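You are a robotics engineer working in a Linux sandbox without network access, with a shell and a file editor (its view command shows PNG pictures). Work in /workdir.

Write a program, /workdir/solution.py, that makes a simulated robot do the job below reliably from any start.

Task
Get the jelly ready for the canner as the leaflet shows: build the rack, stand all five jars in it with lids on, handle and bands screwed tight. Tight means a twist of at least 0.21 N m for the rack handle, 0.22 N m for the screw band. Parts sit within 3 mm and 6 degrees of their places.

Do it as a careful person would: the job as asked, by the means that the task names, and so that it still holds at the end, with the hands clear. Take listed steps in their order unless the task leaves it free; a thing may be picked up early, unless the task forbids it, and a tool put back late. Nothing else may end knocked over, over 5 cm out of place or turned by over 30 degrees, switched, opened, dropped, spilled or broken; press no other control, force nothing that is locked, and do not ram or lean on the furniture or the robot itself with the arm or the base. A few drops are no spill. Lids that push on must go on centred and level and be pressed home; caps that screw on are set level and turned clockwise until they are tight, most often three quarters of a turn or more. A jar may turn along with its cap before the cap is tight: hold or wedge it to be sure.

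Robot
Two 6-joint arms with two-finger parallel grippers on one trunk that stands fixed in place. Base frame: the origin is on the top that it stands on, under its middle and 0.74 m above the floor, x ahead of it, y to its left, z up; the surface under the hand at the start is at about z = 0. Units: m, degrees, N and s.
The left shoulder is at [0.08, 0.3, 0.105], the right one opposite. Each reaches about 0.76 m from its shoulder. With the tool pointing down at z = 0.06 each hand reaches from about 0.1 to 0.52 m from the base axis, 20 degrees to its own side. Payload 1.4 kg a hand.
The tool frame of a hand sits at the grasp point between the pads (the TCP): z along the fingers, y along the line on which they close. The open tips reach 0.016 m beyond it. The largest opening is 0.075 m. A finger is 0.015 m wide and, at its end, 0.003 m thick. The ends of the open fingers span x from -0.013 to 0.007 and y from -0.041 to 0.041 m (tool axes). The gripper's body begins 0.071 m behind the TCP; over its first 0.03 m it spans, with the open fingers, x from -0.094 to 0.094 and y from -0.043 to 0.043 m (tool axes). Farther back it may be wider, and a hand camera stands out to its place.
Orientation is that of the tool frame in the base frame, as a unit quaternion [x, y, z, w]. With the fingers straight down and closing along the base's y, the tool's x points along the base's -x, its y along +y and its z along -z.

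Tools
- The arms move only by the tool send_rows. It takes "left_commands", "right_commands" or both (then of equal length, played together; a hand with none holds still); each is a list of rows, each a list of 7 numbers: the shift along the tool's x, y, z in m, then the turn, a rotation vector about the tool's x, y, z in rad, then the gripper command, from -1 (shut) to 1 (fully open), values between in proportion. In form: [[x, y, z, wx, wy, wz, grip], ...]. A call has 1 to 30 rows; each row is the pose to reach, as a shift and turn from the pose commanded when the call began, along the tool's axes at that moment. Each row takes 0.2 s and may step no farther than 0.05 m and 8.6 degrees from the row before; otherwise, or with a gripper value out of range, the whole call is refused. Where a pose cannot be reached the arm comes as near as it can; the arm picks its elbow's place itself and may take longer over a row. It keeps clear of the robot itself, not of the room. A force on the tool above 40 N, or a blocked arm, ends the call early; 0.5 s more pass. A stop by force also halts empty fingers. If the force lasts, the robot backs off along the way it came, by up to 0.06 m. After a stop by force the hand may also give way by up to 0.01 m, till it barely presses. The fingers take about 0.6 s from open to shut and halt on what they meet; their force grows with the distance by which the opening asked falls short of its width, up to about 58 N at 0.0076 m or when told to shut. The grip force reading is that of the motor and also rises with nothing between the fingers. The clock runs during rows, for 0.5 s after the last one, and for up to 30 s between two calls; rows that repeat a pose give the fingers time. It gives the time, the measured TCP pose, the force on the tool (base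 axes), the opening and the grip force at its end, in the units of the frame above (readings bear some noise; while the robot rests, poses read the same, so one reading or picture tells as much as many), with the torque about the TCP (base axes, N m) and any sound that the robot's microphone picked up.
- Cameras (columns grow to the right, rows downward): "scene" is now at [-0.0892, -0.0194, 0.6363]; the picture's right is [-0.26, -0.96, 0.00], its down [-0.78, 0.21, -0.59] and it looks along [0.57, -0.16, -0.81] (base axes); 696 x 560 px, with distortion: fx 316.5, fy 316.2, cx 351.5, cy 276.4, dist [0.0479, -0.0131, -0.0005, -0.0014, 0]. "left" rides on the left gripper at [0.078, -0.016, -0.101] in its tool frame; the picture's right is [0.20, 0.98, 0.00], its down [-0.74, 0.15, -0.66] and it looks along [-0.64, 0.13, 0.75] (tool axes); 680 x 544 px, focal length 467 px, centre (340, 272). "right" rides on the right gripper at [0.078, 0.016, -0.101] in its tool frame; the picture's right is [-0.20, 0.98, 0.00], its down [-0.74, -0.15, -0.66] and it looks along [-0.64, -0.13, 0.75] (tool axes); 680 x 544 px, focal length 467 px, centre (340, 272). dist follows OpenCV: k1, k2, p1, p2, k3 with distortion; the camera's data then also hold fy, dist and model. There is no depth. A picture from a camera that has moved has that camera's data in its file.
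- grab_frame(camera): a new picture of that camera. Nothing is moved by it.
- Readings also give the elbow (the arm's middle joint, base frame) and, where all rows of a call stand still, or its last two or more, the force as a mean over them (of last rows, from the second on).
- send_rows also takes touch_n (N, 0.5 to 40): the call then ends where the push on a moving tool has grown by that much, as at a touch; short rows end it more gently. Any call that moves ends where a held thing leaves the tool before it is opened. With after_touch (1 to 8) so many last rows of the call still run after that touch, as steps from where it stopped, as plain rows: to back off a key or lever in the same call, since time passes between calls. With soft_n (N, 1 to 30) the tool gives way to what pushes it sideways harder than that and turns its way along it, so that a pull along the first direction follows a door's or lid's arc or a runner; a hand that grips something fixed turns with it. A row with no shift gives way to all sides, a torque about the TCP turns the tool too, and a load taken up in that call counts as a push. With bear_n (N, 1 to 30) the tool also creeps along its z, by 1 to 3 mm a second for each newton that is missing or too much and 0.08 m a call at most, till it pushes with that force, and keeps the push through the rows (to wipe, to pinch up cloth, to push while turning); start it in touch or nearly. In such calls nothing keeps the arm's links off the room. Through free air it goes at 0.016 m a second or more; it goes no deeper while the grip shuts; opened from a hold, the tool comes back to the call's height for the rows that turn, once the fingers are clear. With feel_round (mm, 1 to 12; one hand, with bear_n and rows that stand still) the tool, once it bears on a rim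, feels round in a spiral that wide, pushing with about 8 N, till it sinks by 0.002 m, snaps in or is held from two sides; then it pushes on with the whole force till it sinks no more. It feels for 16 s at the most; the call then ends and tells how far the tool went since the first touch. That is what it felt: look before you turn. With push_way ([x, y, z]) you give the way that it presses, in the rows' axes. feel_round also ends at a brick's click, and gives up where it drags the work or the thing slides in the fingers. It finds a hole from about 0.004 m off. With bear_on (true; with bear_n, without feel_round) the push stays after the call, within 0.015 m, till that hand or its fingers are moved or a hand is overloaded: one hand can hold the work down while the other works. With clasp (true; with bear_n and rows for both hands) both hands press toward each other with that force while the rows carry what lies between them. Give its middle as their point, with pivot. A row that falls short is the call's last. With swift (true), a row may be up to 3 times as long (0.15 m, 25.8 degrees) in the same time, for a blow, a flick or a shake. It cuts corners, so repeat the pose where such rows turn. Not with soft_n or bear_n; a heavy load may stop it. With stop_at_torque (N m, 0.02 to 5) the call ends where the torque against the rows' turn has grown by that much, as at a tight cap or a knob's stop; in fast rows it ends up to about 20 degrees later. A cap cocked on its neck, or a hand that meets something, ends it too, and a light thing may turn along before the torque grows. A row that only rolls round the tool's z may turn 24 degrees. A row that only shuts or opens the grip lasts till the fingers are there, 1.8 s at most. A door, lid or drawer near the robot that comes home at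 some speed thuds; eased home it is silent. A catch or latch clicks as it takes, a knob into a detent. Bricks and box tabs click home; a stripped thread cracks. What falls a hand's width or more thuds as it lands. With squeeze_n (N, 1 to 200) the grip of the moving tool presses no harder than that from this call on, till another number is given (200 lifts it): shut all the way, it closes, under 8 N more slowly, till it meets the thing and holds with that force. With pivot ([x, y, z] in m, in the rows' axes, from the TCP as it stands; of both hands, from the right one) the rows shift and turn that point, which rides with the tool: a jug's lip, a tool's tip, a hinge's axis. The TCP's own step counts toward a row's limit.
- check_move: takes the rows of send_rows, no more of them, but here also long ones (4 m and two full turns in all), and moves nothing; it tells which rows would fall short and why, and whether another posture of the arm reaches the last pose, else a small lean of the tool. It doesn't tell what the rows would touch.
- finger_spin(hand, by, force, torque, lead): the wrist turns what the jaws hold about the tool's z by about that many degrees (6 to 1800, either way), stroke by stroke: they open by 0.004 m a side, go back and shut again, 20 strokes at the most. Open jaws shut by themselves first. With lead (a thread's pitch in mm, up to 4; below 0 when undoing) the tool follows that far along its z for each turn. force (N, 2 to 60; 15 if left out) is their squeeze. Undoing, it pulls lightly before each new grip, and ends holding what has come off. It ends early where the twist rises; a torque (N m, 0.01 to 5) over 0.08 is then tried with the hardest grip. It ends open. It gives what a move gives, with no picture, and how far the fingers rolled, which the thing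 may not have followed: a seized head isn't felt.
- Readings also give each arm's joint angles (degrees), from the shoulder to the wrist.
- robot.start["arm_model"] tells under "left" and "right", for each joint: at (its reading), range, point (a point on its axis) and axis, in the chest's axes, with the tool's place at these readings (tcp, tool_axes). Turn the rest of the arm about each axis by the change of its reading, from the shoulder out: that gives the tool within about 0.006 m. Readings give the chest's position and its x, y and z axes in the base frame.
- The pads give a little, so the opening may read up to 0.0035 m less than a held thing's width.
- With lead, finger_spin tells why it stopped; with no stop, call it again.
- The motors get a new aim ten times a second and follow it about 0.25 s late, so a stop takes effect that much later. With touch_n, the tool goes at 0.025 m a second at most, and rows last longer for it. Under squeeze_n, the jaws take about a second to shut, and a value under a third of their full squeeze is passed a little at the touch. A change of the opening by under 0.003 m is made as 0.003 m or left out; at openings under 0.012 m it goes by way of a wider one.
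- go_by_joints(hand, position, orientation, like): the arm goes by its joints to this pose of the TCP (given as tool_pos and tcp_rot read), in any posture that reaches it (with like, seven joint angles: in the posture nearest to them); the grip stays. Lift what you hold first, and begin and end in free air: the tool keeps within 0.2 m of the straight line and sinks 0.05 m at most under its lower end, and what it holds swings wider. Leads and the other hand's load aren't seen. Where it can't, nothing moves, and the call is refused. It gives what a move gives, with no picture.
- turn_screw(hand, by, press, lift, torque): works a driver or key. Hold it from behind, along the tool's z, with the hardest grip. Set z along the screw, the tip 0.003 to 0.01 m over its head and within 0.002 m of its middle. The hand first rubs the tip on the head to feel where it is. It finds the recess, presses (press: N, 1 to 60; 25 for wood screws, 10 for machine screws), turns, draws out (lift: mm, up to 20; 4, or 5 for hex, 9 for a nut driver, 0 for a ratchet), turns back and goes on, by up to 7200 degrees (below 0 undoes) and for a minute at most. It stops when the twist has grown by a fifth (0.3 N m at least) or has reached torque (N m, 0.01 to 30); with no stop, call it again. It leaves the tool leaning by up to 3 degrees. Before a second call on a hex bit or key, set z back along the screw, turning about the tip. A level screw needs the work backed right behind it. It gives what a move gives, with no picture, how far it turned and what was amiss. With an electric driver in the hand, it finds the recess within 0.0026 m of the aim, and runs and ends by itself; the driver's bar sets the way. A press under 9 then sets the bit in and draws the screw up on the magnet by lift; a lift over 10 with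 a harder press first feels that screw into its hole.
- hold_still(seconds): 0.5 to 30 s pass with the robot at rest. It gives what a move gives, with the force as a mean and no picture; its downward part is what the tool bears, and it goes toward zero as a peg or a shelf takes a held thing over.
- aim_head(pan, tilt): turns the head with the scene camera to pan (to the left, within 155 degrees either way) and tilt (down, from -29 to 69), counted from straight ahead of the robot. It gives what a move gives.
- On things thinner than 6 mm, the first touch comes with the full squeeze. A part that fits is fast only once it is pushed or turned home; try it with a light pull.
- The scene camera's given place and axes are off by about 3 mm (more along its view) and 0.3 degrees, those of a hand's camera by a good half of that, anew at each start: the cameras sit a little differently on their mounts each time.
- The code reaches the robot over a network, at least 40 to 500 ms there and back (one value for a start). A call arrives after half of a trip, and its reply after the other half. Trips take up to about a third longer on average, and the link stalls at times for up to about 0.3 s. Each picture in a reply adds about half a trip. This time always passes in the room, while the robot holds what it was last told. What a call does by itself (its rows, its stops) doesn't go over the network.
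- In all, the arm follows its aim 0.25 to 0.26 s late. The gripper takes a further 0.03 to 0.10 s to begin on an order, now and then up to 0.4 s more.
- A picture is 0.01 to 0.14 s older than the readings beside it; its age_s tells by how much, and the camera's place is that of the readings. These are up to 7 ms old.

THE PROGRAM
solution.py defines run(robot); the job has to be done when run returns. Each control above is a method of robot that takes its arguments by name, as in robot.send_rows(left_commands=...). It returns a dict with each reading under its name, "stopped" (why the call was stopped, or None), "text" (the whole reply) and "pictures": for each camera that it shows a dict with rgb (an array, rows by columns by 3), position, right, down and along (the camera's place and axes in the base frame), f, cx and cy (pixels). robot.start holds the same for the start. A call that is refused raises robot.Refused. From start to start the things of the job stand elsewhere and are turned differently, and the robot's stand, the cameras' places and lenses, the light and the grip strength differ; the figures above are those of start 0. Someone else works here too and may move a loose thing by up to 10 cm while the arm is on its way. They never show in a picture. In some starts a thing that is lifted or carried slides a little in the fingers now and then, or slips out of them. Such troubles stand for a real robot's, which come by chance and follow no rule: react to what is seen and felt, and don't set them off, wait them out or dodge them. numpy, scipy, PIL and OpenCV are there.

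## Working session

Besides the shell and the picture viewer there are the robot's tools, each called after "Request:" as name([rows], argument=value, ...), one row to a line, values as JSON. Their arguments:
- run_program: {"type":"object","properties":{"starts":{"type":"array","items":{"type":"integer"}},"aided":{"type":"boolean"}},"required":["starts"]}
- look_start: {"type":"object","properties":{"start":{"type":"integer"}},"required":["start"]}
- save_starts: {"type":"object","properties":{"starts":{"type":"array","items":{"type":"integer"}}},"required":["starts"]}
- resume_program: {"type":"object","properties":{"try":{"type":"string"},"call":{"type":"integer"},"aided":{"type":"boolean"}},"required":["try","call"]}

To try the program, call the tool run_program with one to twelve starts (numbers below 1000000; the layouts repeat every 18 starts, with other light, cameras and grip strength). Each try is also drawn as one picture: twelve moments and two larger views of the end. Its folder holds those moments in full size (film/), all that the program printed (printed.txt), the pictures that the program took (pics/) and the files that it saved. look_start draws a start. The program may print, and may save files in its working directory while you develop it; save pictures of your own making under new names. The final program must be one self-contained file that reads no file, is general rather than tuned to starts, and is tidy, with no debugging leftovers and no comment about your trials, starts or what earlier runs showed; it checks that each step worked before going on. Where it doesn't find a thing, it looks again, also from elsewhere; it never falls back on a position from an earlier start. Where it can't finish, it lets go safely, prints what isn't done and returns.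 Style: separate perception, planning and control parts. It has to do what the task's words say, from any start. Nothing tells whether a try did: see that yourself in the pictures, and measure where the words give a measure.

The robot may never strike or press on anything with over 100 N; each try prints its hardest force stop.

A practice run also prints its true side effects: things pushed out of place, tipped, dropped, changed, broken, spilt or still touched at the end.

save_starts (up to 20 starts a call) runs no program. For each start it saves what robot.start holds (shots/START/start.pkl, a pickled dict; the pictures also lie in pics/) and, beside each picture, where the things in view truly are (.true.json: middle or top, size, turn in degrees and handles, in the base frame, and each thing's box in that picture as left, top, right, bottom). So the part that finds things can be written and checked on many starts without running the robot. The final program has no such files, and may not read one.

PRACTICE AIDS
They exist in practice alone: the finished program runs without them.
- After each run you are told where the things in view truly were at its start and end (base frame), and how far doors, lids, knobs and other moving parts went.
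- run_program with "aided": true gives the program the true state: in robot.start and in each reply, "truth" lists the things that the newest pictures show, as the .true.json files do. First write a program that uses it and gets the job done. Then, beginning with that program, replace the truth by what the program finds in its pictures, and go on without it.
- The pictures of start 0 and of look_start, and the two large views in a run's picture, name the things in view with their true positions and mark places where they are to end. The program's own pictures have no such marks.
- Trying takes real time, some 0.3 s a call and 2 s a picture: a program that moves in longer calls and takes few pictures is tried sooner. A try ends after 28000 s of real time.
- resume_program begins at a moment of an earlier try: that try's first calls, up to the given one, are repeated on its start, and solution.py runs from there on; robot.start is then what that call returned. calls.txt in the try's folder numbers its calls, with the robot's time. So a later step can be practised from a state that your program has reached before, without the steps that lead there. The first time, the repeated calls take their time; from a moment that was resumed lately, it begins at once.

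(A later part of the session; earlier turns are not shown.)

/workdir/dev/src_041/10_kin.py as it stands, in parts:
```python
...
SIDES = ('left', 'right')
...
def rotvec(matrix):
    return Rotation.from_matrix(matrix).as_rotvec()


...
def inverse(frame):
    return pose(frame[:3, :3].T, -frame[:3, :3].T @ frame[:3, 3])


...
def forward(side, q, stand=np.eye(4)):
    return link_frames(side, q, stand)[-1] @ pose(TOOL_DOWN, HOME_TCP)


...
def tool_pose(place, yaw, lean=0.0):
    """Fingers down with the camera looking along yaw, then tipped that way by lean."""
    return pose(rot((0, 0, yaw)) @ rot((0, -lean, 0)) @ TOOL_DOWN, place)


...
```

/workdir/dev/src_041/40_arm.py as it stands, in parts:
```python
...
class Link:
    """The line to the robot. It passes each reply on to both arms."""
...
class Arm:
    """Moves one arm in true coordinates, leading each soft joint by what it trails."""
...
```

```bash
cd /workdir; cat dev/src/25_world* dev/src/26_close*
```

```text
# ---------------------------------------------------------------------------
# Perception: what is known of the table
# ---------------------------------------------------------------------------

class World:
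    """The furniture, the rack with what has been put into it, and the loose parts."""

    def __init__(self):
        self.mats, self.leaflet, self.rack = [], None, None
        self.cloth, self.pucks, self.loose, self.ghosts = [], [], [], []
        self.placed = {}    # the poses, in the rack's frame, of parts by their kind and place
        self.sealed, self.tight, self.handle_turn = set(), set(), 0.0
        self.upset = set()    # the kinds of which one may have fallen

    def seat(self, kind, place):
        """Where a part belongs, in the rack's frame. Lids and bands belong on their jar, wherever that stands."""
        if kind in (LID, BAND):
            spot = self.placed[JAR, place][:3, 3]
        else:
            spot = apply(self.placed[DIVIDER, 0], RINGS[place]) if kind.count > 1 else np.zeros(3)
        return pose(place=spot * (1, 1, 0) + kind.seat * UP)

    def open_places(self, kind):
        """The places that lack a part of this kind and are ready for it."""
        if kind is SEALED_JAR:
            ready = self.sealed
        elif kind is JAR:
            ready = set(range(5)) - self.sealed if (HANDLE, 0) in self.tight else ()
        else:
            ready = [0] if kind is SPACER else self.places(KINDS[KINDS.index(kind) - 1])
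        return [place for place in ready if (kind, place) not in self.placed]

    def places(self, kind):
        return [place for placed, place in self.placed if placed is kind]

    def not_tight(self, kind):
        screwed = self.places(kind) if kind in (HANDLE, BAND, SEALED_JAR) else ()
        return [place for place in screwed if (kind, place) not in self.tight]

    def wanted(self, kind):
        """How many parts of a kind have yet to go into the rack."""
        total = len(self.sealed) if kind is SEALED_JAR else kind.count - len(self.sealed) * (kind.count > 1)
        return total - len(self.places(kind))

    def missing(self, kind):
        return self.wanted(kind) > sum(part.kind is kind for part in self.loose)

    def undone(self):
        kinds = (*KINDS, SEALED_JAR)
        return ([f'{self.wanted(kind)} {kind.name}(s) not in the rack' for kind in kinds if self.wanted(kind)]
                + [f'a {kind.name} not screwed tight' for kind in kinds for _ in self.not_tight(kind)])

    def in_rack(self, point):
        return distance(point, self.rack[:3, 3]) < PLATE_RADIUS

    def rests(self, kind):
        return [*kind.rests, *kind.falls] if kind in self.upset else kind.rests

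    def take(self, part):
        if part in self.loose:
            self.loose.remove(part)
            on_puck = part.kind is LID and abs(part.frame[2, 3] - PUCK_TOP - 0.002) < 0.004
            if on_puck and all(distance(part.middle, puck) > 0.03 for puck in self.pucks):
                self.pucks.append(part.frame[:3, 3])

    def put(self, kind, place):
        self.placed[kind, place] = self.seat(kind, place)
        if kind is HANDLE:
            self.handle_turn = 0.0

    def unseat(self, kind, place):
        """Counts a part in the rack as a loose one again."""
        self.loose.append(Part(kind, self.rack @ self.placed.pop((kind, place)), sure=True))
        self.upset.add(kind)

    def seal(self, place, band):
        """Counts a jar, its lid and its band, which has this pose, as one thing from now on."""
        del self.placed[JAR, place], self.placed[LID, place]
        self.sealed.add(place)
        self.placed[SEALED_JAR, place] = levelled(inverse(self.rack) @ band, JAR.seat)

    def lose(self, part):
        """Notes that a part is not where it seemed to be."""
        if part in self.loose:
            self.loose.remove(part)
            self.ghosts.append(part)
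            self.upset.add(part.kind)

    def drop(self, part):
        """Notes that a part has left the fingers. Over an open place of the rack it has most likely fallen into that."""
        self.upset.add(part.kind)
        seats = [Part(part.kind, self.rack @ self.seat(part.kind, place), True) for place in self.open_places(part.kind)]
        self.loose += [seat for seat in seats if seat.near([part], 0.03)]

    def doubt(self, kind):
        """Gives up the loose parts of a kind, so that others are looked for."""
        for part in [part for part in self.loose if part.kind is kind]:
            self.lose(part)

    def racked(self, skip=None):
        """The parts in the rack, but for those in the place to be skipped."""
        return [Part(kind, self.rack @ frame) for (kind, place), frame in self.placed.items()
                if kind.count == 1 or place != skip]

    def inside_mat(self, point):
        """How far a point lies inside the edge of a mat; below 0 outside them."""
        return max(np.min(MAT_CORNERS[2, :2] - np.abs(apply(inverse(mat), point)[:2])) for mat in self.mats)

    def ground(self, point, radius=0.0):
        """The height of what a thing of this radius stands on."""
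        return MAT_TOP * (self.inside_mat(point) > -radius)

    def grounds(self, point):
        """The heights that the ground may have at a point that is only roughly known, the likelier first."""
        return list(dict.fromkeys(self.ground(point, radius) for radius in (0, 0.012, -0.012)))

    def beside_mats(self):
        """The strips outside the mats, as columns. They hold a basket with a cloth in it, or a low tray."""
        strips = []
        for mat, sign in zip(sorted(self.mats, key=lambda mat: mat[1, 3]), (-1, 1)):
            corners = mat[:3, 3] * (1, 1, 0) + STRIP_CORNERS * (1, sign, 0)
            basket = any(abs(outline[:, 1].mean() - corners[:, 1].mean()) < 0.15 for outline in self.cloth)
            strips.append((corners, 0.023, 0.085) if basket else (corners, 0, 0.043))
        return strips

    def columns(self, without=None, skip=None):
        """All that an arm has to keep clear of, each as a ground outline, a radius round it and a height."""
        columns = [(np.zeros(3), 0.06, 0.05), (np.zeros(3), 0.035, 0.7), (self.rack[:3, 3], PLATE_RADIUS, PLATE_TOP),
                   (self.rack[:3, 3], 0.004, STUD_TOP), *self.beside_mats()]
        for base in BASES.values():
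            columns += [(base, 0.052, 0.14), (base + MAT_CORNERS * (0.25, 0.75, 0), 0, 0.008)]
        for part in np.linspace(0, 1, 24):
            edge = apply(self.leaflet, LEAFLET_CORNERS[1:3] + 1.5 * part * (LEAFLET_CORNERS[0] - LEAFLET_CORNERS[1]))
            columns.append((edge, 0.005, edge[0, 2] + 0.01))
        columns += [(apply(mat, MAT_CORNERS), 0, MAT_TOP) for mat in self.mats]
        columns += [(outline, 0, 0.105) for outline in self.cloth] + [(puck, 0.012, PUCK_TOP) for puck in self.pucks]
        parts = [part for part in self.loose + self.racked(skip) if without not in (part, part.kind)]
        return columns + [column for part in parts for column in part.columns()]

    def find_furniture(self, view):
        """Finds the mats, the leaflet and the rack plate. Returns whether all are known."""
        overview = Overview(view)
        if len(mats := overview.find_mats()) == 2:
            self.mats = mats
            cloth = cv2.morphologyEx((overview.plan('cloth', 0.08) > 0.7).view(np.uint8), cv2.MORPH_OPEN, np.ones((7, 7)))
            outlines = cv2.findContours(cloth * self.zone(0.34), cv2.RETR_EXTERNAL, cv2.CHAIN_APPROX_SIMPLE)[0]
            self.cloth = [Overview.GRID[tuple(cv2.convexHull(outline)[:, 0].T[::-1])] for outline in outlines]
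        self.leaflet = next(iter(overview.find_leaflet()), self.leaflet)
        self.rack = next(iter(overview.find_plate()), self.rack)
        return len(self.mats) == 2 and self.leaflet is not None and self.rack is not None

    def follow_plate(self, view):
        """Notes the rack's new place if a picture shows that it has been shifted."""
        for plate in Overview(view).find_plate():
            if 0.015 < distance(plate[:3, 3], self.rack[:3, 3]) < 0.13:
                self.rack = pose(self.rack[:3, :3], plate[:3, 3] * (1, 1, 0))

    def zone(self, beyond):
        """The cells of an overview that lie at most so far to the side of the mats' middles."""
        sides = [mat[1, 3] for mat in self.mats]
        x, y = Overview.GRID[..., 0], Overview.GRID[..., 1]
        return (y > min(sides) - beyond) & (y < max(sides) + beyond) & (x < self.mats[0][0, 3] + 0.33)

    def open_zone(self):
        """The cells of an overview where a loose part may lie."""
        zone = self.zone(0.24).view(np.uint8)
        behind_leaflet = apply(self.leaflet, np.vstack([LEAFLET_CORNERS[1:3], LEAFLET_CORNERS[[3, 0]] * (2, 1.3, 0)]))
        strips = [corners + MAT_CORNERS * (0.2, 0, 0) + (0.03, 0, 0) for corners, _, _ in self.beside_mats()]
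        for corners in [behind_leaflet] + strips:
            cells = (corners - Overview.GRID[0, 0])[:, 1::-1] / Overview.CELL
            cv2.fillConvexPoly(zone, cells.round().astype(np.int32), 0)
        return zone

    def update(self, view):
        """Checks the loose parts against a picture and adds missing ones."""
        overview, zone = Overview(view), self.open_zone()
        for part in self.racked():
            view.hide(hull_points(part.kind, part.frame), 2)
        for kind in (SEALED_JAR, JAR, BAND, HANDLE, DIVIDER, LID, SPACER):
            if kind is DIVIDER:
                view.hide(apply(self.rack, ring(20)[0] * PLATE_RADIUS + PLATE_TOP * UP), 1)
                view.hide(apply(self.leaflet, LEAFLET_CORNERS + np.outer((0.04, 0.008, -0.008, -0.04), (0, 1, 0))), 1)
            if self.wanted(kind):
                self.update_kind(overview, zone, kind, self.wanted(kind))
            for part in self.loose:
                if part.kind is kind:
                    view.hide(hull_points(kind, part.frame), 2)

    def update_kind(self, overview, zone, kind, wanted):
        view = overview.view
        spots = [(Part(kind, shifted(frame, self.ground(frame[:3, 3]) * UP)), colour)
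                 for frame, colour in overview.candidates(kind, self.rests(kind), zone, wanted + 4)
                 if colour > kind.least[0]]
        known = [part for part in self.loose if part.kind is kind]
        kept = [part for part in known if part.sure or part.near([spot for spot, _ in spots], 0.02)
                or view.shows(view.project(hull_points(kind, part.frame))).mean() < 0.8]
        ghosts = [ghost for ghost in self.ghosts if ghost.kind is kind]
        found = [(self.refine(view, spot) * colour, spot) for spot, colour in spots
                 if len(kept) < wanted and not spot.near(ghosts, 0.015)]
        for merit, spot in sorted(found, key=first, reverse=True):
            if merit and len(kept) < wanted and not spot.near(kept, 0.03):
                kept.append(spot)
        unseen = [part for part in known if part not in kept][:wanted - len(kept)]
        self.loose = [part for part in self.loose if part.kind is not kind] + kept + unseen

    def refine(self, view, part):
        """Fits a part that shows by its colours to the picture's edges. Returns how well it fits, or 0."""
        kind, spread = part.kind, (0.008, 0.008, 0.003, 0.06, 0.06, 0.1)
        guesses = attitudes(view, self, part) if kind is SPACER or kind in self.upset else [part.frame]
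        if kind is HANDLE and not part.upright:
            guesses = list(handle_poses(view, self, part))
        fits = [fit_outline(view, kind.shape, [guess], spread, 0.012) for guess in guesses]
        part.frame, fit = max([(fits[0][0], fits[0][1] + 0.11)] + fits, key=second)
        if part.upright and kind is not HANDLE:
            height = kind.rests[0][2, 3] + self.ground(part.middle, 0.8 * min(kind.hull[0][0], 0.03))
            foot = view.on_level(view.project(part.frame[:3, 3]), height)
            part.frame = pose(rot(UP * bearing(part.frame[:3, 0])), foot)
        fit = min(fit, max(map(second, fits)))
        return fit * (fit > kind.least[1]) * (1 + 0.15 * part.upright)


# ---------------------------------------------------------------------------
# Perception: close looks with a hand's camera
# ---------------------------------------------------------------------------

GOOD_FIT = 0.42
RACK_ON_PLATE = pose(rot(UP * 0.1 * np.pi), -PLATE_TOP * UP)    # the leaflet has a ring between two spokes of holes
STANDING = np.array([0.003, 0.003, 0.002, 0.012, 0.012, 0.02])


def levelled(frame, height=None):
    """The frame stood upright, at its own height or the one given."""
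    up = frame[:3, 2] * np.sign(frame[2, 2])
    place = frame[:3, 3] if height is None else frame[:3, 3] * (1, 1, 0) + height * UP
    return pose(rot(np.cross(up, UP)) @ frame[:3, :3], place)


def swung(frame):
    """The frame, and the same turned by up to a tenth of a turn either way."""
    return [frame @ pose(rot(UP * angle)) for angle in sorted(np.linspace(-0.6, 0.6, 13), key=abs)]


def hide_part(view, part, spare=0.0):
    """Masks a part, but for the openings in it."""
    out = ring(20)[0]
    if part.kind is BAND and not spare:
        for ways in zip(out, np.roll(out, 1, 0)):
            view.hide(apply(part.frame, [way * radius + z * UP for way in ways for radius, z in BAND_SECTION]), 2)
        return
    for radius, low, high in part.kind.hull if part.kind is not DIVIDER else part.kind.hull[1:]:
        view.hide(apply(part.frame, np.vstack([out * (radius + spare) + z * UP for z in (low, high + spare)])))


def hide_nearer(view, parts, point):
    for part in parts:
        if distance(part.middle, view.eye) < distance(point, view.eye) - 0.02:
            hide_part(view, part, 0.001)


def attitudes(view, world, part):
    """A part in every way that it may stand or lie, on the same line of sight. From afar these look alike."""
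    kind, axis = part.kind, part.frame[:3, 2]
    if kind in (DIVIDER, HANDLE):
        return [part.frame]
    poses = []
    for rest in world.rests(kind):
        way = rest[:3, 2] * (-1 if kind is SPACER and rest[:3, 2] @ axis < 0 else 1)
        turn = Rotation.align_vectors([way], [axis])[0].as_matrix() @ part.frame[:3, :3]
        middle = view.on_level(view.project(part.middle), Part(kind, rest).middle[2] + world.ground(part.middle))
        poses.append(pose(turn, middle - kind.hull[-1][2] / 2 * way))
    return poses


def handle_poses(view, world, handle):
    """A lying handle swung a little about its knob, with either end on whatever may be under it."""
    seen, axis = apply(handle.frame, KNOB * UP), handle.frame[:3, 2]
    for swing, below_knob in itertools.product((0, -0.1, 0.1, -0.22, 0.22), world.grounds(seen)):
        knob = view.on_level(view.project(seen), below_knob + 0.0165)
        foot = knob * (1, 1, 0) - KNOB * heading(bearing(axis) + swing)
        for below_foot in world.grounds(foot):
            way = unit(knob - foot - (below_foot + 0.009) * UP)
            yield pose(rot(np.cross(axis, way)) @ handle.frame[:3, :3], knob - KNOB * way)


def resting_poses(view, world, part):
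    """How a part that is about there may rest. A jar or a band may stand aslant over a mat's edge."""
    radius, point = part.kind.hull[0][0], part.frame[:3, 3]
    if part.kind is HANDLE and not part.upright:
        return [part.frame, *handle_poses(view, world, part)]
    if part.frame[2, 2] < 0.7 or part.kind not in (JAR, BAND) or abs(world.inside_mat(point)) > radius + 0.012:
        return [part.frame]
    inward = unit([world.inside_mat(point + 0.001 * axis) - world.inside_mat(point) for axis in np.eye(3)])
    turn = levelled(part.frame)[:3, :3]
    return [part.frame] + [pose(rot(slope * np.cross(inward, UP)) @ turn, point * (1, 1, 0) + height * UP)
                           for slope, height in ((0, 0), (0, MAT_TOP), (0.17, 0.004), (0.28, 0.0065))]


def leaning(part):
    """A part tipped a little in every direction, as when it has come to rest on something."""
    return [pose(rot(0.22 * way), part.middle + 0.003 * UP) @ shifted(part.frame, -part.middle) for way in ring(6)[0]]


def locate(view, world, part, search):
    """The pose of a part that lies within `search` of where it is thought to, or None."""
    hide_nearer(view, [other for other in world.loose + world.racked() if other is not part], part.middle)
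    shape, spread = part.kind.shape, (search / 2, search / 2, 0.003, 0.04, 0.04, 0.15)
    frame, fit = fit_outline(view, shape, resting_poses(view, world, part), spread, search)
    if part.kind is HANDLE:
        again = fit_outline(view, shape, resting_poses(view, world, Part(HANDLE, frame)), spread, search / 2)
        frame, fit = max((frame, fit), again, key=second)
    elif part.kind is SPACER or part.kind in world.upset:
        other, other_fit = fit_outline(view, shape, attitudes(view, world, part), spread, search)
        frame, fit = (other, other_fit) if other_fit > fit + 0.03 else (frame, fit)
    least = GOOD_FIT * (0.8 if part.kind in (JAR, SEALED_JAR) and not part.upright else 1)
    if fit < least + 0.1:
        other, other_fit = fit_outline(view, shape, leaning(part), (0.01, 0.01, 0.006, 0.1, 0.1, 0.15), search)
        frame, fit = (other, other_fit) if other_fit > least + 0.1 else (frame, fit)
    note('locate', part.kind.name, fit=fit, at=frame, moved=gap(part.frame, frame), truth=(part.kind, frame))  #dev
    if fit < least or part.kind is LID and shows_jelly(view, frame[:3, 3]):
        return None
    return levelled(frame) if abs(frame[2, 2]) > 0.998 else frame


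def locate_in_hand(view, tool, cargo, grip):
    """The cargo's pose in tool axes, or None. Between flat pads it can slide and swivel."""
    pads = apply(cargo.frame, grip.height * UP)
    for angles, search, enough in (((0, -0.08, 0.08), 0.005, 0.6), ((-0.18, 0.18, -0.3, 0.3, 0), 0.012, GOOD_FIT)):
        guesses = [tool @ pose(rot((0, angle, 0)), pads) @ shifted(cargo.frame, -pads) for angle in angles]
        frame, fit = fit_outline(view, cargo.kind.shape, guesses, (0.6 * search, 0.001, 0.6 * search, 0.03, 0.08, 0.03),
                                 search, tool[:3, :3])
        note('in hand', cargo.kind.name, fit=fit, moved=gap(cargo.frame, inverse(tool) @ frame))  #dev
        if fit > enough * (0.6 if cargo.kind is DIVIDER else 1):
            return inverse(tool) @ frame
    return None


def locate_rack(view, world, wide=False):
    """The rack's pose by the holes in its plate, else by the outlines of its parts, or None."""
    if sighting := sight_plate(view, world.rack[:3, 3]):
        rack = view.frame @ sighting[0] @ RACK_ON_PLATE
        rack = rack @ fifths(rack, world.rack)
        note('plate', n=sighting[1], moved=gap(world.rack, rack))  #dev
    else:
        parts = [(part.kind.shape, inverse(world.rack) @ part.frame) for part in world.racked()]
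        guesses = swung(world.rack) if wide else [world.rack]
        rack, fit = fit_outline(view, Group([(PLATE, pose())] + parts), guesses, STANDING, 0.015 if wide else 0.008)
        note('rack', fit=fit, moved=gap(world.rack, rack))  #dev
        if fit < (1 if wide else 0.7) * GOOD_FIT:
            return None
    world.rack = levelled(rack, 0)
    return rack


def locate_racked(view, world, shape, frame, place):
    """The pose of something that stands about there in a place of the rack, or None."""
    hide_nearer(view, world.racked(place), frame[:3, 3])
    found, fit = fit_outline(view, shape, swung(frame) if shape is DIVIDER.shape else [frame], STANDING, 0.007)
    if shape is LID.shape:
        found, fit = fit_outline(view, shape, [found, frame], (0.004, 0.004, 0.002, 0.08, 0.08, 0.001), 0.015)
    note('racked', fit=fit, moved=gap(frame, found))  #dev
    return found if fit > GOOD_FIT else None


def locate_seat(view, world, kind, place):
    """The pose that a part is to take in the rack, as this picture shows it, or None."""
    if kind not in (LID, BAND):
        rack = locate_rack(view, world)
        return None if rack is None else rack @ world.seat(kind, place)
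    shape = JAR.shape if kind is LID else LIDDED_JAR
    if (jar := locate_racked(view, world, shape, world.rack @ world.placed[JAR, place], place)) is None:
        return None
    world.placed[JAR, place] = levelled(inverse(world.rack) @ jar, JAR.seat)
    seat = jar @ pose(place=(LID.seat - JAR.seat) * UP)
    if kind is BAND:
        lid, fit = fit_outline(view, LID.shape, [seat], (0.002, 0.002, 0.001, 0.03, 0.03, 0.001), 0.007)
        note('lid', fit=fit, moved=gap(seat, lid), truth=(LID, lid), truth2=(JAR, jar))  #dev
        seat = shifted(lid if fit > GOOD_FIT else seat, (BAND.seat - LID.seat) * UP)
    return seat


def measure_seated(view, world, kind, place):
    """How far a part in the rack is off its place, as a shift and a turn, or None. Notes how it stands."""
    if kind not in (LID, BAND):
        locate_rack(view, world)
    if (found := locate_racked(view, world, kind.shape, world.rack @ world.placed[kind, place], place)) is None:
        return None
    found = inverse(world.rack) @ found
    if kind is DIVIDER:
        found = found @ fifths(found, np.eye(4))
    world.placed[kind, place] = found if kind is LID else levelled(found, kind.seat)
    return gap(world.seat(kind, place), found)


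def sits_well(kind, off):
    """Judges what `measure_seated` gives. What was felt to slide home sits well even if it doesn't show."""
    if off is None:
        return kind not in (HANDLE, LID, BAND)
    askew = np.hypot(off[3], off[4]) > 0.05 or kind is DIVIDER and abs(off[5]) > 0.06
    return np.hypot(off[0], off[1]) < 0.006 and off[2] < (0.0065 if kind in (HANDLE, BAND) else 0.005) and not askew


def shows_jelly(view, middle):
    """Whether a jar's mouth is open, by the colour round its middle."""
    red, green, _ = np.median(sample(view.rgb.astype(np.float32), view.project(middle + 0.008 * ring(12)[0])), 0)
    return red > 1.8 * green


def shows_amiss(view, world, kind, place):
    """Whether this picture shows that a part in the rack doesn't sit well."""
    if (off := measure_seated(view, world, kind, place)) is None:
        return kind is LID and shows_jelly(view, (world.rack @ world.placed[LID, place])[:3, 3])
    note('beneath', off=off)  #dev
    return not sits_well(kind, off)


def hangs_on(view, world, band, place):
    """Whether the jar of a place has come along with its band, which has been raised to this pose."""
    standing = world.rack @ world.placed[JAR, place]
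    hanging = pose(standing[:3, :3], band[:3, 3] - (BAND_ON_JAR + 0.002) * UP)
    hide_nearer(view, world.racked(place), standing[:3, 3])
    fits = [fit_outline(view, LIDDED_JAR, [frame], (0.0015, 0.0015, 0.001, 0.012, 0.012, 0.02), 0.004)[1]
            for frame in (standing, hanging)]
    note('hangs', fits=np.array(fits), truth=(JAR, standing))  #dev
    return fits[1] > fits[0]


def locate_carried(view, carrier, frame):
    """The pose of the sealed jar that another hand holds about there, or None."""
    for finger in finger_slices(carrier.width):
        view.hide(apply(carrier.tool, finger[:3].reshape(-1, 3)), 6)
    found, fit = fit_outline(view, SEALED_JAR.shape, [frame], (0.004, 0.004, 0.004, 0.02, 0.02, 0.02), 0.012)
    note('carried', fit=fit, moved=gap(frame, found))  #dev
    return found if fit > GOOD_FIT else None
```

```bash
cd /workdir; cat tmp/mt.py; cat dev/lib.py; cat dev/watch.py; cat dev/src/10_kin.py
```

```text
exec(open('/workdir/dev/lib.py').read())
import re
def pieces(side,tool,q,width,model):
    L=model.links(q); H=hand_points(side,round(width,3)); cam=np.linalg.norm(H-camera_mount(side)[:3,3],axis=1)<.03
    fing=(H[:,2]>-.068)&~cam; motor=(H[:,2]<-.086)&(H[:,0]<-.012)&~cam
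    return dict(fing=apply(tool,H[fing]),cam=apply(tool,H[cam]),motor=apply(tool,H[motor]),palm=apply(tool,H[~fing&~cam&~motor]),wrist=apply(L[3],WRIST),fore=apply(L[2],FOREARM))
if __name__=='__main__':
  for d in sorted(glob.glob('/workdir/runs/041*')):
    L=open(d+'/notes.txt').read().split('\n')
    if not any(' LIFT ' in l for l in L): continue
    log,P=load(d.split('/')[-1]); want=False
    for i,l in enumerate(L):
        if ' LIFT ' in l: m=re.search(r'LIFT (\w+) lean=(\S+) .*(\(.*\))',l); want=True
        if want and ' shut ' in l and ' carried ' in L[i-1]:
            want=False; n=int(re.search(r' p(\d+) ',l)[1]); e=P[n]; side=m[1]; oth=opposite(side); miss=[float(x) for x in re.findall(r'-?[\d.]+',l.split('miss=')[1])[:3]]
            a=e['state'][side]; b=e['state'][oth]; ma,mb=model_of(e,side),model_of(e,oth)
            jar=a['tool']@a['cargo'][1]; goal=backed(b['tool'],0); goal[:3,3]=apply(jar,GLASS_GRIP.height*UP)-GLASS_GRIP.depth*b['tool'][:3,2]
            qb=mb.joints(goal,-1); A=pieces(side,a['tool'],a['q'],.049,ma); B=pieces(oth,goal,qb,.075,mb)
            D=sorted((cKDTree(A[x]).query(B[y])[0].min()*1e3,x,y) for x in A for y in B)
            own=cKDTree(np.vstack([apply(mb.links(qb)[0],COLUMN),apply(mb.links(qb)[1],UPPER_ARM)])).query(np.vstack([B[k] for k in('cam','palm','motor')]))[0].min()*1e3
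            rel=inverse(a['tool'])@goal
            print(d[-3:],n,side[0],m[2],m[3],'miss %3.0f'%np.linalg.norm(miss),'q5 %4.0f'%np.degrees(a['q'][5]),'own %.0f'%own,'holder z in twister',rel[:3,2].round(1),' '.join('%s-%s %.0f'%(x,y,v) for v,x,y in D[:4]))
import sys, glob, os, pickle, cv2, numpy as np
np.set_printoptions(precision=3,suppress=True,linewidth=190)
exec(''.join(open(f).read() for f in sorted(glob.glob('/workdir/dev/src/*.py'))))
def load(run):
    run=sorted(glob.glob(f'/workdir/runs/{run}*'))[0]
    log=pickle.load(open(run+'/log.pkl','rb'))
    fs=sorted([f for f in glob.glob(f'{run}/pics/*.png') if not os.path.basename(f).startswith('000_')],key=lambda f:int(os.path.basename(f).split('_')[0]))
    pics=[e for e in log if 'pic' in e]
    fs=fs[len(fs)-len(pics):]
    for e,f in zip(pics,fs):
        e['cam']=list(e['pic'])[0]; e['p']=e['pic'][e['cam']]; e['file']=f
    return log,[None]+pics
def picture(e): return dict(e['p'],rgb=cv2.imread(e['file'])[:,:,::-1].copy())
def view_of(e):
    v=View(picture(e),e['state'][e['cam']]['cam'] if e['cam']!='scene' and 'state' in e else None)
    return v
def grid(ims,cols,out):
    ims=list(ims)
    while len(ims)%cols: ims.append(np.zeros_like(ims[0]))
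    cv2.imwrite(f'/workdir/tmp/{out}.png',np.vstack([np.hstack(ims[i:i+cols]) for i in range(0,len(ims),cols)])[:,:,::-1])
def show(v,items,Z=3,S=110,c=None,asp=.7):
    P=[trace(v,sh,F)[1] for sh,F in items]; c=np.vstack(P).mean(0).round() if c is None else np.array(c)
    im=cv2.warpAffine(v.rgb,np.array([[Z,0,-Z*(c[0]-S)+(Z-1)/2],[0,Z,-Z*(c[1]-S*asp)+(Z-1)/2]],float),(int(2*S*Z),int(2*asp*S*Z)),flags=cv2.INTER_CUBIC)
    for px,col in zip(P,((0,0,255),(0,255,0),(255,0,255),(0,255,255))*9):
        for p in px: cv2.circle(im,tuple(((p-(c-(S,S*asp)))*Z+(Z-1)/2).round().astype(int)),2 if Z>2 else 1,col,-1)
    return im
def hview(e):
    v=view_of(e); st=e['state'][e['cam']]; hide_hand(v,st['tool'],st['width']); return v,st['tool']
def world_of(e):
    w=World(); d=e['world']; K={k.name:k for k in KINDS+(SEALED_JAR,)}
    w.mats,w.leaflet,w.rack,w.cloth,w.pucks=d['mats'],d['leaflet'],d['rack'],d['cloth'],d['pucks']
    w.loose=[Part(K[n],F,s) for n,F,s in d['loose']]; w.ghosts=[Part(K[n],F,s) for n,F,s in d['ghosts']]
    w.placed={(K[n],p):F for (n,p),F in d['placed'].items()}; w.tight={(K[n],p) for n,p in d['tight']}; w.sealed=d.get('sealed',set()); w.upset={K[n] for n in d.get('upset',())}
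    return w
def note(*a,**k): pass
def loose_of(w,kind,near=None):
    ps=[p for p in w.loose if p.kind is kind]
    return ps[0] if near is None else min(ps,key=lambda p:distance(p.middle,near))
def tru(e,name): return [(t['centre'],t['yaw'],t['tilt']) for t in e['truth'] if name in t['name']]
def model_of(e,side):
    st=e['state'][side]; vals=np.r_[st['values'],np.zeros(21)][:21]; vals[6:12]=0
    m=ArmModel(side,inverse(st['tool'])@st['cam'],np.radians([0,25,-14.5,-10.3,0,0]),vals)
    m.stand=st['tool']@inverse(forward(side,st['q']))
    return m

# ---- development only ----
import pickle, time, traceback
np.set_printoptions(precision=2, suppress=True, linewidth=220)
TRUE_NAMES = {'jar': 'jelly', 'sealed jar': 'jelly'}
class Watch:
    log = []; truth = []; t = 0; ncall = 0; npic = 0; job = None; lines = []; t0 = time.time(); marks = []
def _fmt(k, v):
    if k in ('truth', 'truth2'):
        kind, F = v; name = kind if isinstance(kind, str) else TRUE_NAMES.get(kind.name, kind.name)
        c = F[:3, 3] if isinstance(kind, str) else Part(kind, F).middle
        ts = sorted([t for t in Watch.truth if name in t['name']], key=lambda t: distance(t['centre'], c))[:1]
        return ''.join('T[%s %+.0f,%+.0f z%.0f y%d t%d]' % (name[:3], *((np.array(t['centre']) - c)[:2] * 1e3), 1e3 * t['foot_top_z'][0], t['yaw'], t['tilt']) for t in ts)
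    if k == 'hop':
        held = inverse(v.tool) @ v.frame
        return '%s grip%d lean%.0f from %s to %s %s cost %.1f q%s' % (v.side, v.part.kind.grips.index(v.grip), np.degrees(np.arctan2(-held[0, 2], -held[2, 2])), _fmt('', v.frame), v.spot.place, _fmt('', v.spot.frame), v.cost, np.degrees(solve_joints(v.side, v.tool)).round().astype(int))
    if k == 'world':
        return ' '.join('%s%s(%.0f,%.0f)' % (p.kind.name[0], '' if p.upright else '_', *p.middle[:2] * 1e3) for p in v.loose)
    if k == 'trace': return ' < '.join('%s:%d' % (f.name, f.lineno) for f in traceback.extract_tb(__import__('sys').exc_info()[2])[::-1])
    if isinstance(v, np.ndarray) and v.shape == (4, 4): return '(%.0f,%.0f,%.1f t%.0f)' % (*v[:3, 3] * 1e3, np.degrees(np.arccos(np.clip(v[2, 2], -1, 1))))
    if isinstance(v, np.ndarray) and v.shape == (6,) and k in ('moved', 'miss', 'off'): return '%s=(%.1f %.1f %.1f|%.1f %.1f %.1f)' % (k, *v[:3] * 1e3, *np.degrees(v[3:]))
    if isinstance(v, np.ndarray): return '%s=[%s]' % (k, ' '.join(('%.1f' if np.abs(v).max() > 2 else '%.2f') % x for x in v.ravel()))
    return '%s=%.2f' % (k, v) if isinstance(v, float) else '%s=%s' % (k, v)
def note(*words, **kw):
    line = '%5.0f #%d p%d ' % (Watch.t, Watch.ncall, Watch.npic) + ' '.join(words) + ' ' + ' '.join(_fmt(k, v) for k, v in kw.items())
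    Watch.lines.append(line)
    if Watch.job:
        with open('notes.txt', 'a') as f: f.write(line + '\n')
def dump_world(w):
    P = lambda p: (p.kind.name, p.frame.copy(), p.sure)
    return dict(mats=w.mats, leaflet=w.leaflet, rack=w.rack, cloth=w.cloth, pucks=list(w.pucks), loose=[P(p) for p in w.loose], ghosts=[P(p) for p in w.ghosts],
                placed={(k.name, p): f for (k, p), f in w.placed.items()}, tight={(k.name, p) for k, p in w.tight}, sealed=set(w.sealed), upset={k.name for k in w.upset})
class Cap(Exception): pass
class Spy:
    def __init__(s, robot): s._r = robot; s.start = robot.start; s.Refused = robot.Refused
    def __getattr__(s, name):
        f = getattr(s._r, name)
        def g(**kw):
            if Watch.t > 3800 or Watch.job.setbacks > 9: raise Cap()
            r = f(**kw); Watch.ncall += 1; Watch.t = r.get('t', Watch.t)
            if r.get('truth') is not None: Watch.truth = r['truth']
            if r.get('sound'): note('SOUND', str(r['sound']))
            if r.get('pictures'):
                Watch.npic += 1; job = Watch.job
                Watch.log.append(dict(npic=Watch.npic, ncall=Watch.ncall, t=Watch.t, truth=r.get('truth'), pic={c: {k: v for k, v in p.items() if k != 'rgb'} for c, p in r['pictures'].items()}, world=dump_world(job.world),
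                    state={side: dict(tool=h.tool, q=h.q, cam=h.tool @ h.model.mount, width=h.width, values=h.model.values, cargo=h.cargo and (h.cargo.kind.name, h.cargo.frame.copy(), h.cargo.kind is SEALED_JAR)) for side, h in job.hands.items()}))
                if Watch.npic % 20 == 0: pickle.dump(Watch.log, open('log.pkl', 'wb'))
            return r
        return g
def watch(job):
    Watch.job = job; job.link.robot = Spy(job.link.robot)
_run = run
def run(robot):
    try: _run(robot)
    except Cap: print('CAP', Watch.job.world.undone())
    finally:
        pickle.dump(Watch.log, open('log.pkl', 'wb')); print('t=%.0f calls=%d pics=%d real=%.0f cpu=%.0f' % (Watch.t, Watch.ncall, Watch.npic, time.time() - Watch.t0, time.process_time()))
# ---------------------------------------------------------------------------
# Geometry and the arms' kinematics
# ---------------------------------------------------------------------------

UP = np.array([0.0, 0.0, 1.0])
SIDES = ('left', 'right')
BASES = {'left': np.array([0.06, 0.3, 0.0]), 'right': np.array([0.06, -0.3, 0.0])}
TOOL_DOWN = np.diag([-1.0, 1.0, -1.0])
JOINT_AXES = np.array([[0, 0, 1], [0, 1, 0], [0, 1, 0], [0, 1, 0], [-1, 0, 0], [0, 0, -1]], float)
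JOINT_POINTS = np.array([[0, 0, 0], [0.02, 0, 0.105], [0.02, 0, 0.369],
                         [0.265, 0, 0.429], [0.265, 0, 0.355], [0.265, 0, 0.355]])
FULL_OPENING = 0.075
HOME_TCP = np.array([0.221, 0, 0.1887])
WRIST_CENTRE = np.array([-0.044, 0, -0.1663])    # in tool axes
JOINT_LOW = np.radians([-148, -88, -55, -178, -88, -118])
JOINT_HIGH = np.radians([148, 118, 85, -2, 88, 118])
LINK_MASSES = ((1, 1.47, (0.02, 0, 0.24)), (2, 1.0, (0.14, 0, 0.42)), (3, 0.47, (0.29, 0, 0.39)),
               (4, 0.4, (0.265, 0, 0.34)), (5, 0.75, (0.255, 0, 0.28)))


def opposite(side):
    return SIDES[side == 'left']


def unit(v):
    return np.asarray(v, float) / np.linalg.norm(v)


def distance(a, b):
    """The distance between two points as seen from above."""
    return np.hypot(a[0] - b[0], a[1] - b[1])


def bearing(v):
    return np.arctan2(v[1], v[0])


def heading(angle):
    return np.array([np.cos(angle), np.sin(angle), 0.0])


def rot(vector):
    return cv2.Rodrigues(np.asarray(vector, float))[0]


def rotvec(matrix):
    return Rotation.from_matrix(matrix).as_rotvec()


def pose(turn=None, place=(0, 0, 0)):
    matrix = np.eye(4)
    if turn is not None:
        matrix[:3, :3] = turn
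    matrix[:3, 3] = place
    return matrix


def inverse(frame):
    return pose(frame[:3, :3].T, -frame[:3, :3].T @ frame[:3, 3])


def apply(frame, points):
    return np.asarray(points, float) @ frame[:3, :3].T + frame[:3, 3]


def shifted(frame, shift):
    return pose(frame[:3, :3], frame[:3, 3] + shift)


def nudge(six):
    return pose(rot(six[3:6]), six[:3])


def gap(a, b):
    """Shift and turn, in base axes, that take frame a to frame b."""
    return np.r_[b[:3, 3] - a[:3, 3], rotvec(b[:3, :3] @ a[:3, :3].T)]


def blend(a, b, part):
    step = gap(a, b) * part
    return pose(rot(step[3:]) @ a[:3, :3], a[:3, 3] + step[:3])


def nearest_rotation(columns):
    u, _, v = np.linalg.svd(np.column_stack(columns))
    return u @ v


def link_frames(side, q, stand=np.eye(4)):
    frame, frames = stand @ pose(place=BASES[side]), []
    for axis, point, angle in zip(JOINT_AXES, JOINT_POINTS, q):
        turn = rot(axis * angle)
        frame = frame @ pose(turn, point - turn @ point)
        frames.append(frame)
    return frames


def forward(side, q, stand=np.eye(4)):
    return link_frames(side, q, stand)[-1] @ pose(TOOL_DOWN, HOME_TCP)


def joint_lines(frames):
    axes = np.array([f[:3, :3] @ axis for f, axis in zip(frames, JOINT_AXES)])
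    points = np.array([apply(f, point) for f, point in zip(frames, JOINT_POINTS)])
    return axes, points


def jacobian(side, q):
    frames = link_frames(side, q)
    axes, points = joint_lines(frames)
    return np.vstack([np.cross(axes, apply(frames[-1], HOME_TCP) - points).T, axes.T])


def gravity_torques(q):
    frames = link_frames('left', q)
    axes, points = joint_lines(frames)
    torques = np.zeros(6)
    for link, mass, centre in LINK_MASSES:
        arm = apply(frames[link], centre) - points
        torques[:link + 1] += 9.81 * mass * (axes[:, 1] * arm[:, 0] - axes[:, 0] * arm[:, 1])[:link + 1]
    return torques


def solve_joints(side, tool):
    """The joint angles that give this tool pose, or None beyond the arm's length."""
    wrist = apply(tool, WRIST_CENTRE) - BASES[side]
    swing = bearing(wrist)
    m = rot((0, 0, -swing)) @ tool[:3, :3] @ TOOL_DOWN
    pitch = np.arctan2(m[0, 2], m[2, 2])
    out = np.hypot(wrist[0], wrist[1]) + 0.074 * np.sin(pitch) - 0.02
    high = wrist[2] + 0.074 * np.cos(pitch) - 0.105
    upper, fore = 0.264, np.hypot(0.245, 0.06)
    cosine = (out ** 2 + high ** 2 - upper ** 2 - fore ** 2) / (2 * upper * fore)
    if abs(cosine) > 1:
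        return None
    bend = np.arccos(cosine)
    shoulder = np.arctan2(out, high) - np.arctan2(fore * np.sin(bend), upper + fore * cosine)
    elbow = bend - np.arctan2(0.245, 0.06)
    return np.array([swing, shoulder, elbow, pitch - shoulder - elbow,
                     np.arcsin(np.clip(m[1, 2], -1, 1)), -np.arctan2(m[1, 0], m[1, 1])])


def shoulder_lever(side, q, point):
    """How far a point sinks for each radian that the shoulder turns."""
    return (point - BASES[side]) @ heading(q[0]) - JOINT_POINTS[1, 0]


def tool_pose(place, yaw, lean=0.0):
    """Fingers down with the camera looking along yaw, then tipped that way by lean."""
    return pose(rot((0, 0, yaw)) @ rot((0, -lean, 0)) @ TOOL_DOWN, place)


def camera_mount(side):
    s = 1 if side == 'right' else -1
    turn = nearest_rotation([(-0.203 * s, 0.9792, 0), (-0.7385, -0.1535 * s, -0.6567),
                             (-0.643, -0.133 * s, 0.7542)])
    return pose(turn, (0.0778, 0.0161 * s, -0.1013))
```

```bash
cd /workdir; ls runs | sed 's/_.*//' | uniq -c | tail -15; grep -h "ASTRAY" runs/0[34]*/notes.txt | wc -l; grep -H "ASTRAY" runs/0[34]*/notes.txt | cut -c1-140 | head -50
```

```text
      2 027
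      1 028
      1 029
      1 030
      1 031
      1 032
      1 033
      1 034
      1 035
      2 036
      4 037
      1 038
      8 039
     12 040
     12 041
31
runs/039_start19/notes.txt: 1450 #811 p183 ASTRAY by=[-1.4 -3.0 -2.7 0.3 6.1 -1.3]
runs/039_start28/notes.txt: 1149 #625 p136 ASTRAY by=[-0.1 -2.5 -0.6 2.4 3.5 -0.4]
runs/039_start28/notes.txt: 1164 #633 p137 ASTRAY by=[-22.2 27.2 16.1 2.9 9.3 -14.2]
runs/039_start48/notes.txt: 2324 #1230 p244 ASTRAY by=[-5.3 9.6 -9.0 5.8 -1.3 2.3]
runs/039_start48/notes.txt: 2338 #1238 p245 ASTRAY by=[-107.7 -21.1 42.4 11.2 3.5 -20.9]
runs/040_start0/notes.txt:  744 #370 p96 ASTRAY by=[1.8 -3.3 -2.2 -1.6 -12.9 3.9]
runs/040_start10/notes.txt:  443 #264 p66 ASTRAY by=[-1.2 -4.5 -3.5 -1.5 8.1 -2.1]
runs/040_start11/notes.txt:  610 #347 p91 ASTRAY by=[0.6 -1.5 -1.7 -2.3 -4.2 1.6]
runs/040_start12/notes.txt:  936 #411 p99 ASTRAY by=[1.0 -3.4 -3.6 -4.0 -7.9 2.0]
runs/040_start2/notes.txt:  398 #210 p54 ASTRAY by=[-0.3 -2.4 -3.8 3.2 -8.6 2.4]
runs/040_start4/notes.txt:  395 #240 p64 ASTRAY by=[-0.6 -3.1 -3.6 4.7 3.8 -0.4]
runs/040_start4/notes.txt:  496 #303 p82 ASTRAY by=[0.4 -0.6 -0.9 2.4 -1.0 -0.0]
runs/040_start5/notes.txt:  408 #212 p60 ASTRAY by=[0.0 -2.7 -3.4 -6.3 -3.0 0.3]
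runs/040_start5/notes.txt:  430 #223 p61 ASTRAY by=[-1.4 5.4 -10.1 4.6 -1.3 -1.1]
runs/040_start7/notes.txt:  405 #240 p68 ASTRAY by=[0.3 -3.2 -1.9 3.8 -0.9 0.5]
runs/041_start102/notes.txt: 1563 #919 p178 ASTRAY by=[-1.6 3.4 -5.2 -0.7 -0.3 2.6]
runs/041_start102/notes.txt: 1581 #927 p179 ASTRAY by=[-5.8 1.7 -6.8 4.7 3.0 -2.6]
runs/041_start103/notes.txt: 1632 #784 p172 ASTRAY by=[0.8 -3.3 -2.7 0.1 -6.2 1.2]
runs/041_start104/notes.txt: 2160 #1122 p233 ASTRAY by=[-0.1 0.7 -4.3 3.5 -0.1 0.0]
runs/041_start104/notes.txt: 2188 #1130 p235 ASTRAY by=[0.4 -0.2 -3.1 2.6 -0.3 0.3]
runs/041_start104/notes.txt: 2552 #1312 p271 ASTRAY by=[1.8 3.1 -3.3 3.1 0.9 2.1]
runs/041_start105/notes.txt:  969 #598 p122 ASTRAY by=[0.7 0.5 0.4 -1.6 -5.2 0.9]
runs/041_start105/notes.txt:  974 #601 p122 ASTRAY by=[0.1 -2.7 -2.4 2.0 -1.9 1.2]
runs/041_start105/notes.txt:  988 #610 p123 ASTRAY by=[-0.1 -2.1 -2.3 2.6 -0.3 0.1]
runs/041_start105/notes.txt: 1004 #619 p124 ASTRAY by=[0.2 -2.2 -1.6 8.0 -0.2 0.4]
runs/041_start106/notes.txt: 1128 #664 p142 ASTRAY by=[-1.6 0.3 -2.4 2.1 0.1 0.5]
runs/041_start107/notes.txt: 2119 #1203 p246 ASTRAY by=[3.0 1.3 -2.1 1.3 -0.3 -0.2]
runs/041_start107/notes.txt: 2129 #1213 p248 ASTRAY by=[-6.5 13.0 2.3 -13.9 -6.0 -2.8]
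runs/041_start108/notes.txt: 2296 #1123 p242 ASTRAY by=[-0.7 3.0 -0.4 -2.9 -0.6 0.4]
runs/041_start109/notes.txt: 1956 #1074 p216 ASTRAY by=[1.3 -0.2 -2.4 2.1 0.9 1.1]
runs/041_start110/notes.txt: 1385 #732 p152 ASTRAY by=[-1.7 14.5 3.3 -16.1 -0.7 -0.2]
```

```bash
cd /workdir; ls runs/041_start104*; head -c 1500 runs/041_start104*/calls.txt; grep -n "check_move" -r tmp/*.py dev/*.py | head
```

```text
calls.txt
film
film.png
log.pkl
notes.txt
pics
printed.txt
solution.py
1 2.8 s send_rows
2 5.4 s send_rows
3 10.5 s send_rows
4 15.6 s send_rows
5 16.0 s grab_frame
6 25.2 s send_rows
7 27.2 s send_rows
8 27.6 s grab_frame
9 29.7 s send_rows
10 30.2 s grab_frame
11 32.1 s send_rows
12 32.4 s grab_frame
13 35.3 s send_rows
14 35.6 s grab_frame
15 38.5 s send_rows
16 38.9 s grab_frame
17 40.8 s send_rows
18 41.2 s grab_frame
19 43.4 s send_rows
20 43.8 s grab_frame
21 50.9 s send_rows
22 53.0 s send_rows
23 60.4 s send_rows
24 61.6 s send_rows
25 62.0 s grab_frame
26 64.9 s send_rows
27 65.3 s grab_frame
28 67.4 s send_rows
29 67.8 s grab_frame
30 70.5 s send_rows
31 70.9 s grab_frame
32 73.7 s send_rows
33 74.1 s grab_frame
34 76.3 s send_rows
35 76.6 s grab_frame
36 79.3 s send_rows
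37 79.6 s grab_frame
38 86.8 s send_rows
39 87.8 s send_rows
40 89.4 s grab_frame
41 97.0 s send_rows
42 97.3 s grab_frame
43 99.5 s send_rows
44 99.9 s grab_frame
45 102.6 s send_rows
46 103.8 s send_rows
47 106.2 s send_rows
48 108.2 s send_rows
49 110.9 s send_rows
50 112.3 s send_rows
51 112.7 s grab_frame
52 114.8 s send_rows
53 116.4 s send_rows
54 118.2 s send_rows
55 119.8 s send_rows
56 122.3 s send_rows
57 124.1 s send_rows
58 128.1 s send_rows
59 129.8 s send_rows
60 131.5 s send_rows
61 131.8 s grab_frame
62 133.9 s send_rows
63 137.5 s send_rows
64 139.2 s send_rows
65 140.8 s send_rows
66 144.4 s send_rows
67 147.2 s send_rows
68 148.6 s send_rows
69 149.8 s send_rows
70 151.1 s send_rows
71 152.7 s send_rows
72 153.1 s grab_frame
73 153.7 s grab_frame
```

```bash
cd /workdir; mkdir -p tmp; cat > tmp/probe_tail.py <<'EOF'

def run(robot):
    import pickle
    link = Link(robot); arms = {s: Arm(link, s) for s in SIDES}
    a = arms['right']; start = forward('right', a.aim)
    def rows_for(tools):
        out = []
        for t in tools:
            s = inverse(start) @ t
            out.append([*s[:3, 3].tolist(), *rotvec(s[:3, :3]).tolist(), 0.5])
        return out
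    for lean, yaw, z in ((0, 0, 0.05), (-20, 0, 0.03), (-10, 60, 0.03), (10, 90, 0.05), (0, 180, 0.05)):
        tools = [tool_pose((0.06 + r, -0.3, z), np.radians(yaw), np.radians(lean)) for r in np.arange(0.3, 0.02, -0.01)]
        r = robot.check_move(right_commands=rows_for(tools))
        print(lean, yaw, z, {k: v for k, v in r.items() if k != 'pictures'})
    tools = [tool_pose((x, -0.12, 0.03), np.radians(60), 0) for x in np.arange(0.3, 0.02, -0.01)]
    print(robot.check_move(right_commands=rows_for(tools))['text'])
EOF
cat dev/src/00_head.py dev/src/10_kin.py dev/src/40_arm.py tmp/probe_tail.py > solution.py; cat dev/src/00_head.py
```

```text
import copy
import itertools
from collections import Counter
from contextlib import contextmanager, suppress
from dataclasses import dataclass, replace
from functools import cache, lru_cache
from operator import itemgetter

import cv2
import numpy as np
from scipy.optimize import least_squares
from scipy.spatial import cKDTree
from scipy.spatial.transform import Rotation

first, second = itemgetter(0), itemgetter(1)
```

Request:
run_program(starts=[0], aided=true)

```text
start 0: the program ran to its end; ended at 3 s after 6 calls; force stops 0; side effects: kt shirt is still touched; picture: runs/042_start0/film.png
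truly, at the start (base frame, m): canning rack plate middle [0.323, -0.193, 0.026], turned 8.0 degrees; rack spacer middle [0.484, -0.102, 0.013], turned -142.0 degrees; jar divider middle [0.406, -0.475, 0.015], turned -90.0 degrees; small jelly jar middle [0.472, 0.203, 0.039], turned -90.0 degrees; flat jar lid middle [0.397, 0.027, 0.019], turned -90.0 degrees; small jelly jar middle [0.472, 0.115, 0.039], turned -90.0 degrees; flat jar lid middle [0.322, 0.203, 0.019], turned -90.0 degrees; small jelly jar middle [0.495, 0.01, 0.039], turned 158.0 degrees; flat jar lid middle [0.322, 0.115, 0.019], turned -90.0 degrees; small jelly jar middle [0.397, 0.203, 0.039], turned -90.0 degrees; flat jar lid middle [0.322, 0.027, 0.019], turned -90.0 degrees; small jelly jar middle [0.397, 0.115, 0.039], turned -90.0 degrees; flat jar lid middle [0.247, 0.203, 0.019], turned -90.0 degrees; screw band middle [0.141, 0.092, 0.007], turned 70.0 degrees; screw band middle [0.147, 0.004, 0.007], turned -56.0 degrees; screw band middle [0.254, -0.546, 0.015], turned 3.0 degrees
truly, at the end (base frame, m): canning rack plate middle [0.323, -0.193, 0.026], turned 8.0 degrees; rack spacer middle [0.484, -0.102, 0.013], turned -142.0 degrees; jar divider middle [0.406, -0.475, 0.015], turned -90.0 degrees; small jelly jar middle [0.472, 0.203, 0.039], turned -90.0 degrees; flat jar lid middle [0.397, 0.027, 0.019], turned -90.0 degrees; small jelly jar middle [0.472, 0.115, 0.039], turned -90.0 degrees; flat jar lid middle [0.322, 0.203, 0.019], turned -90.0 degrees; small jelly jar middle [0.495, 0.01, 0.039], turned 158.0 degrees; flat jar lid middle [0.322, 0.115, 0.019], turned -90.0 degrees; small jelly jar middle [0.397, 0.203, 0.039], turned -90.0 degrees; flat jar lid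 middle [0.322, 0.027, 0.019], turned -90.0 degrees; small jelly jar middle [0.397, 0.115, 0.039], turned -90.0 degrees; flat jar lid middle [0.247, 0.203, 0.019], turned -90.0 degrees; screw band middle [0.141, 0.092, 0.007], turned 70.0 degrees; screw band middle [0.147, 0.004, 0.007], turned -56.0 degrees; screw band middle [0.254, -0.546, 0.015], turned 3.0 degrees
 0.026], 'size': [0.208, 0.208, 0.053], 'yaw': 8.0, 'tilt': 0, 'foot_top_z': [0.0, 0.053]}, {'name': 'rack spacer', 'centre': [0.484, -0.102, 0.013], 'size': [0.02, 0.02, 0.026], 'yaw': -142.0, 'tilt': 0, 'foot_top_z': [0.0, 0.026]}, {'name': 'jar divider', 'centre': [0.406, -0.475, 0.015], 'size': [0.188, 0.183, 0.014], 'yaw': -90.0, 'tilt': 0, 'foot_top_z': [0.008, 0.022]}, {'name': 'small jelly jar', 'centre': [0.472, 0.203, 0.039], 'size': [0.052, 0.052, 0.062], 'yaw': -90.0, 'tilt': 0, 'foot_top_z': [0.008, 0.07]}, {'name': 'flat jar lid', 'centre': [0.397, 0.027, 0.019], 'size': [0.044, 0.044, 0.004], 'yaw': -90.0, 'tilt': 0, 'foot_top_z': [0.017, 0.021]}, {'name': 'small jelly jar', 'centre': [0.472, 0.115, 0.039], 'size': [0.052, 0.052, 0.062], 'yaw': -90.0, 'tilt': 0, 'foot_top_z': [0.008, 0.07]}, {'name': 'flat jar lid', 'centre': [0.322, 0.203, 0.019], 'size': [0.044, 0.044, 0.004], 'yaw': -90.0, 'tilt': 0, 'foot_top_z': [0.017, 0.021]}, {'name': 'small jelly jar', 'centre': [0.495, 0.01, 0.039], 'size': [0.052, 0.052, 0.062], 'yaw': 158.0, 'tilt': 0, 'foot_top_z': [0.008, 0.07]}, {'name': 'flat jar lid', 'centre': [0.322, 0.115, 0.019], 'size': [0.044, 0.044, 0.004], 'yaw': -90.0, 'tilt': 0, 'foot_top_z': [0.017, 0.021]}, {'name': 'small jelly jar', 'centre': [0.397, 0.203, 0.039], 'size': [0.052, 0.052, 0.062], 'yaw': -90.0, 'tilt': 0, 'foot_top_z': [0.008, 0.07]}, {'name': 'flat jar lid', 'centre':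 [0.322, 0.027, 0.019], 'size': [0.044, 0.044, 0.004], 'yaw': -90.0, 'tilt': 0, 'foot_top_z': [0.017, 0.021]}, {'name': 'small jelly jar', 'centre': [0.397, 0.115, 0.039], 'size': [0.052, 0.052, 0.062], 'yaw': -90.0, 'tilt': 0, 'foot_top_z': [0.008, 0.07]}, {'name': 'flat jar lid', 'centre': [0.247, 0.203, 0.019], 'size': [0.044, 0.044, 0.004], 'yaw': -90.0, 'tilt': 0, 'foot_top_z': [0.017, 0.021]}, {'name': 'screw band', 'centre': [0.141, 0.092, 0.007], 'size': [0.05, 0.05, 0.014], 'yaw': 70.0, 'tilt': 0, 'foot_top_z': [0.0, 0.014]}, {'name': 'screw band', 'centre': [0.147, 0.004, 0.007], 'size': [0.05, 0.05, 0.014], 'yaw': -56.0, 'tilt': 0, 'foot_top_z': [0.0, 0.014]}, {'name': 'screw band', 'centre': [0.254, -0.546, 0.015], 'size': [0.05, 0.05, 0.014], 'yaw': 3.0, 'tilt': 0, 'foot_top_z': [0.008, 0.022]}]}
right hand would fall short: row 28 (row 28: the arm would meet the robot's body; short by 0.012 m and 0.0 degrees; no clear posture reaches the last pose from here; it does with the tool turned by [7.0, 13.0, 0.0] degrees about the base axes)
```

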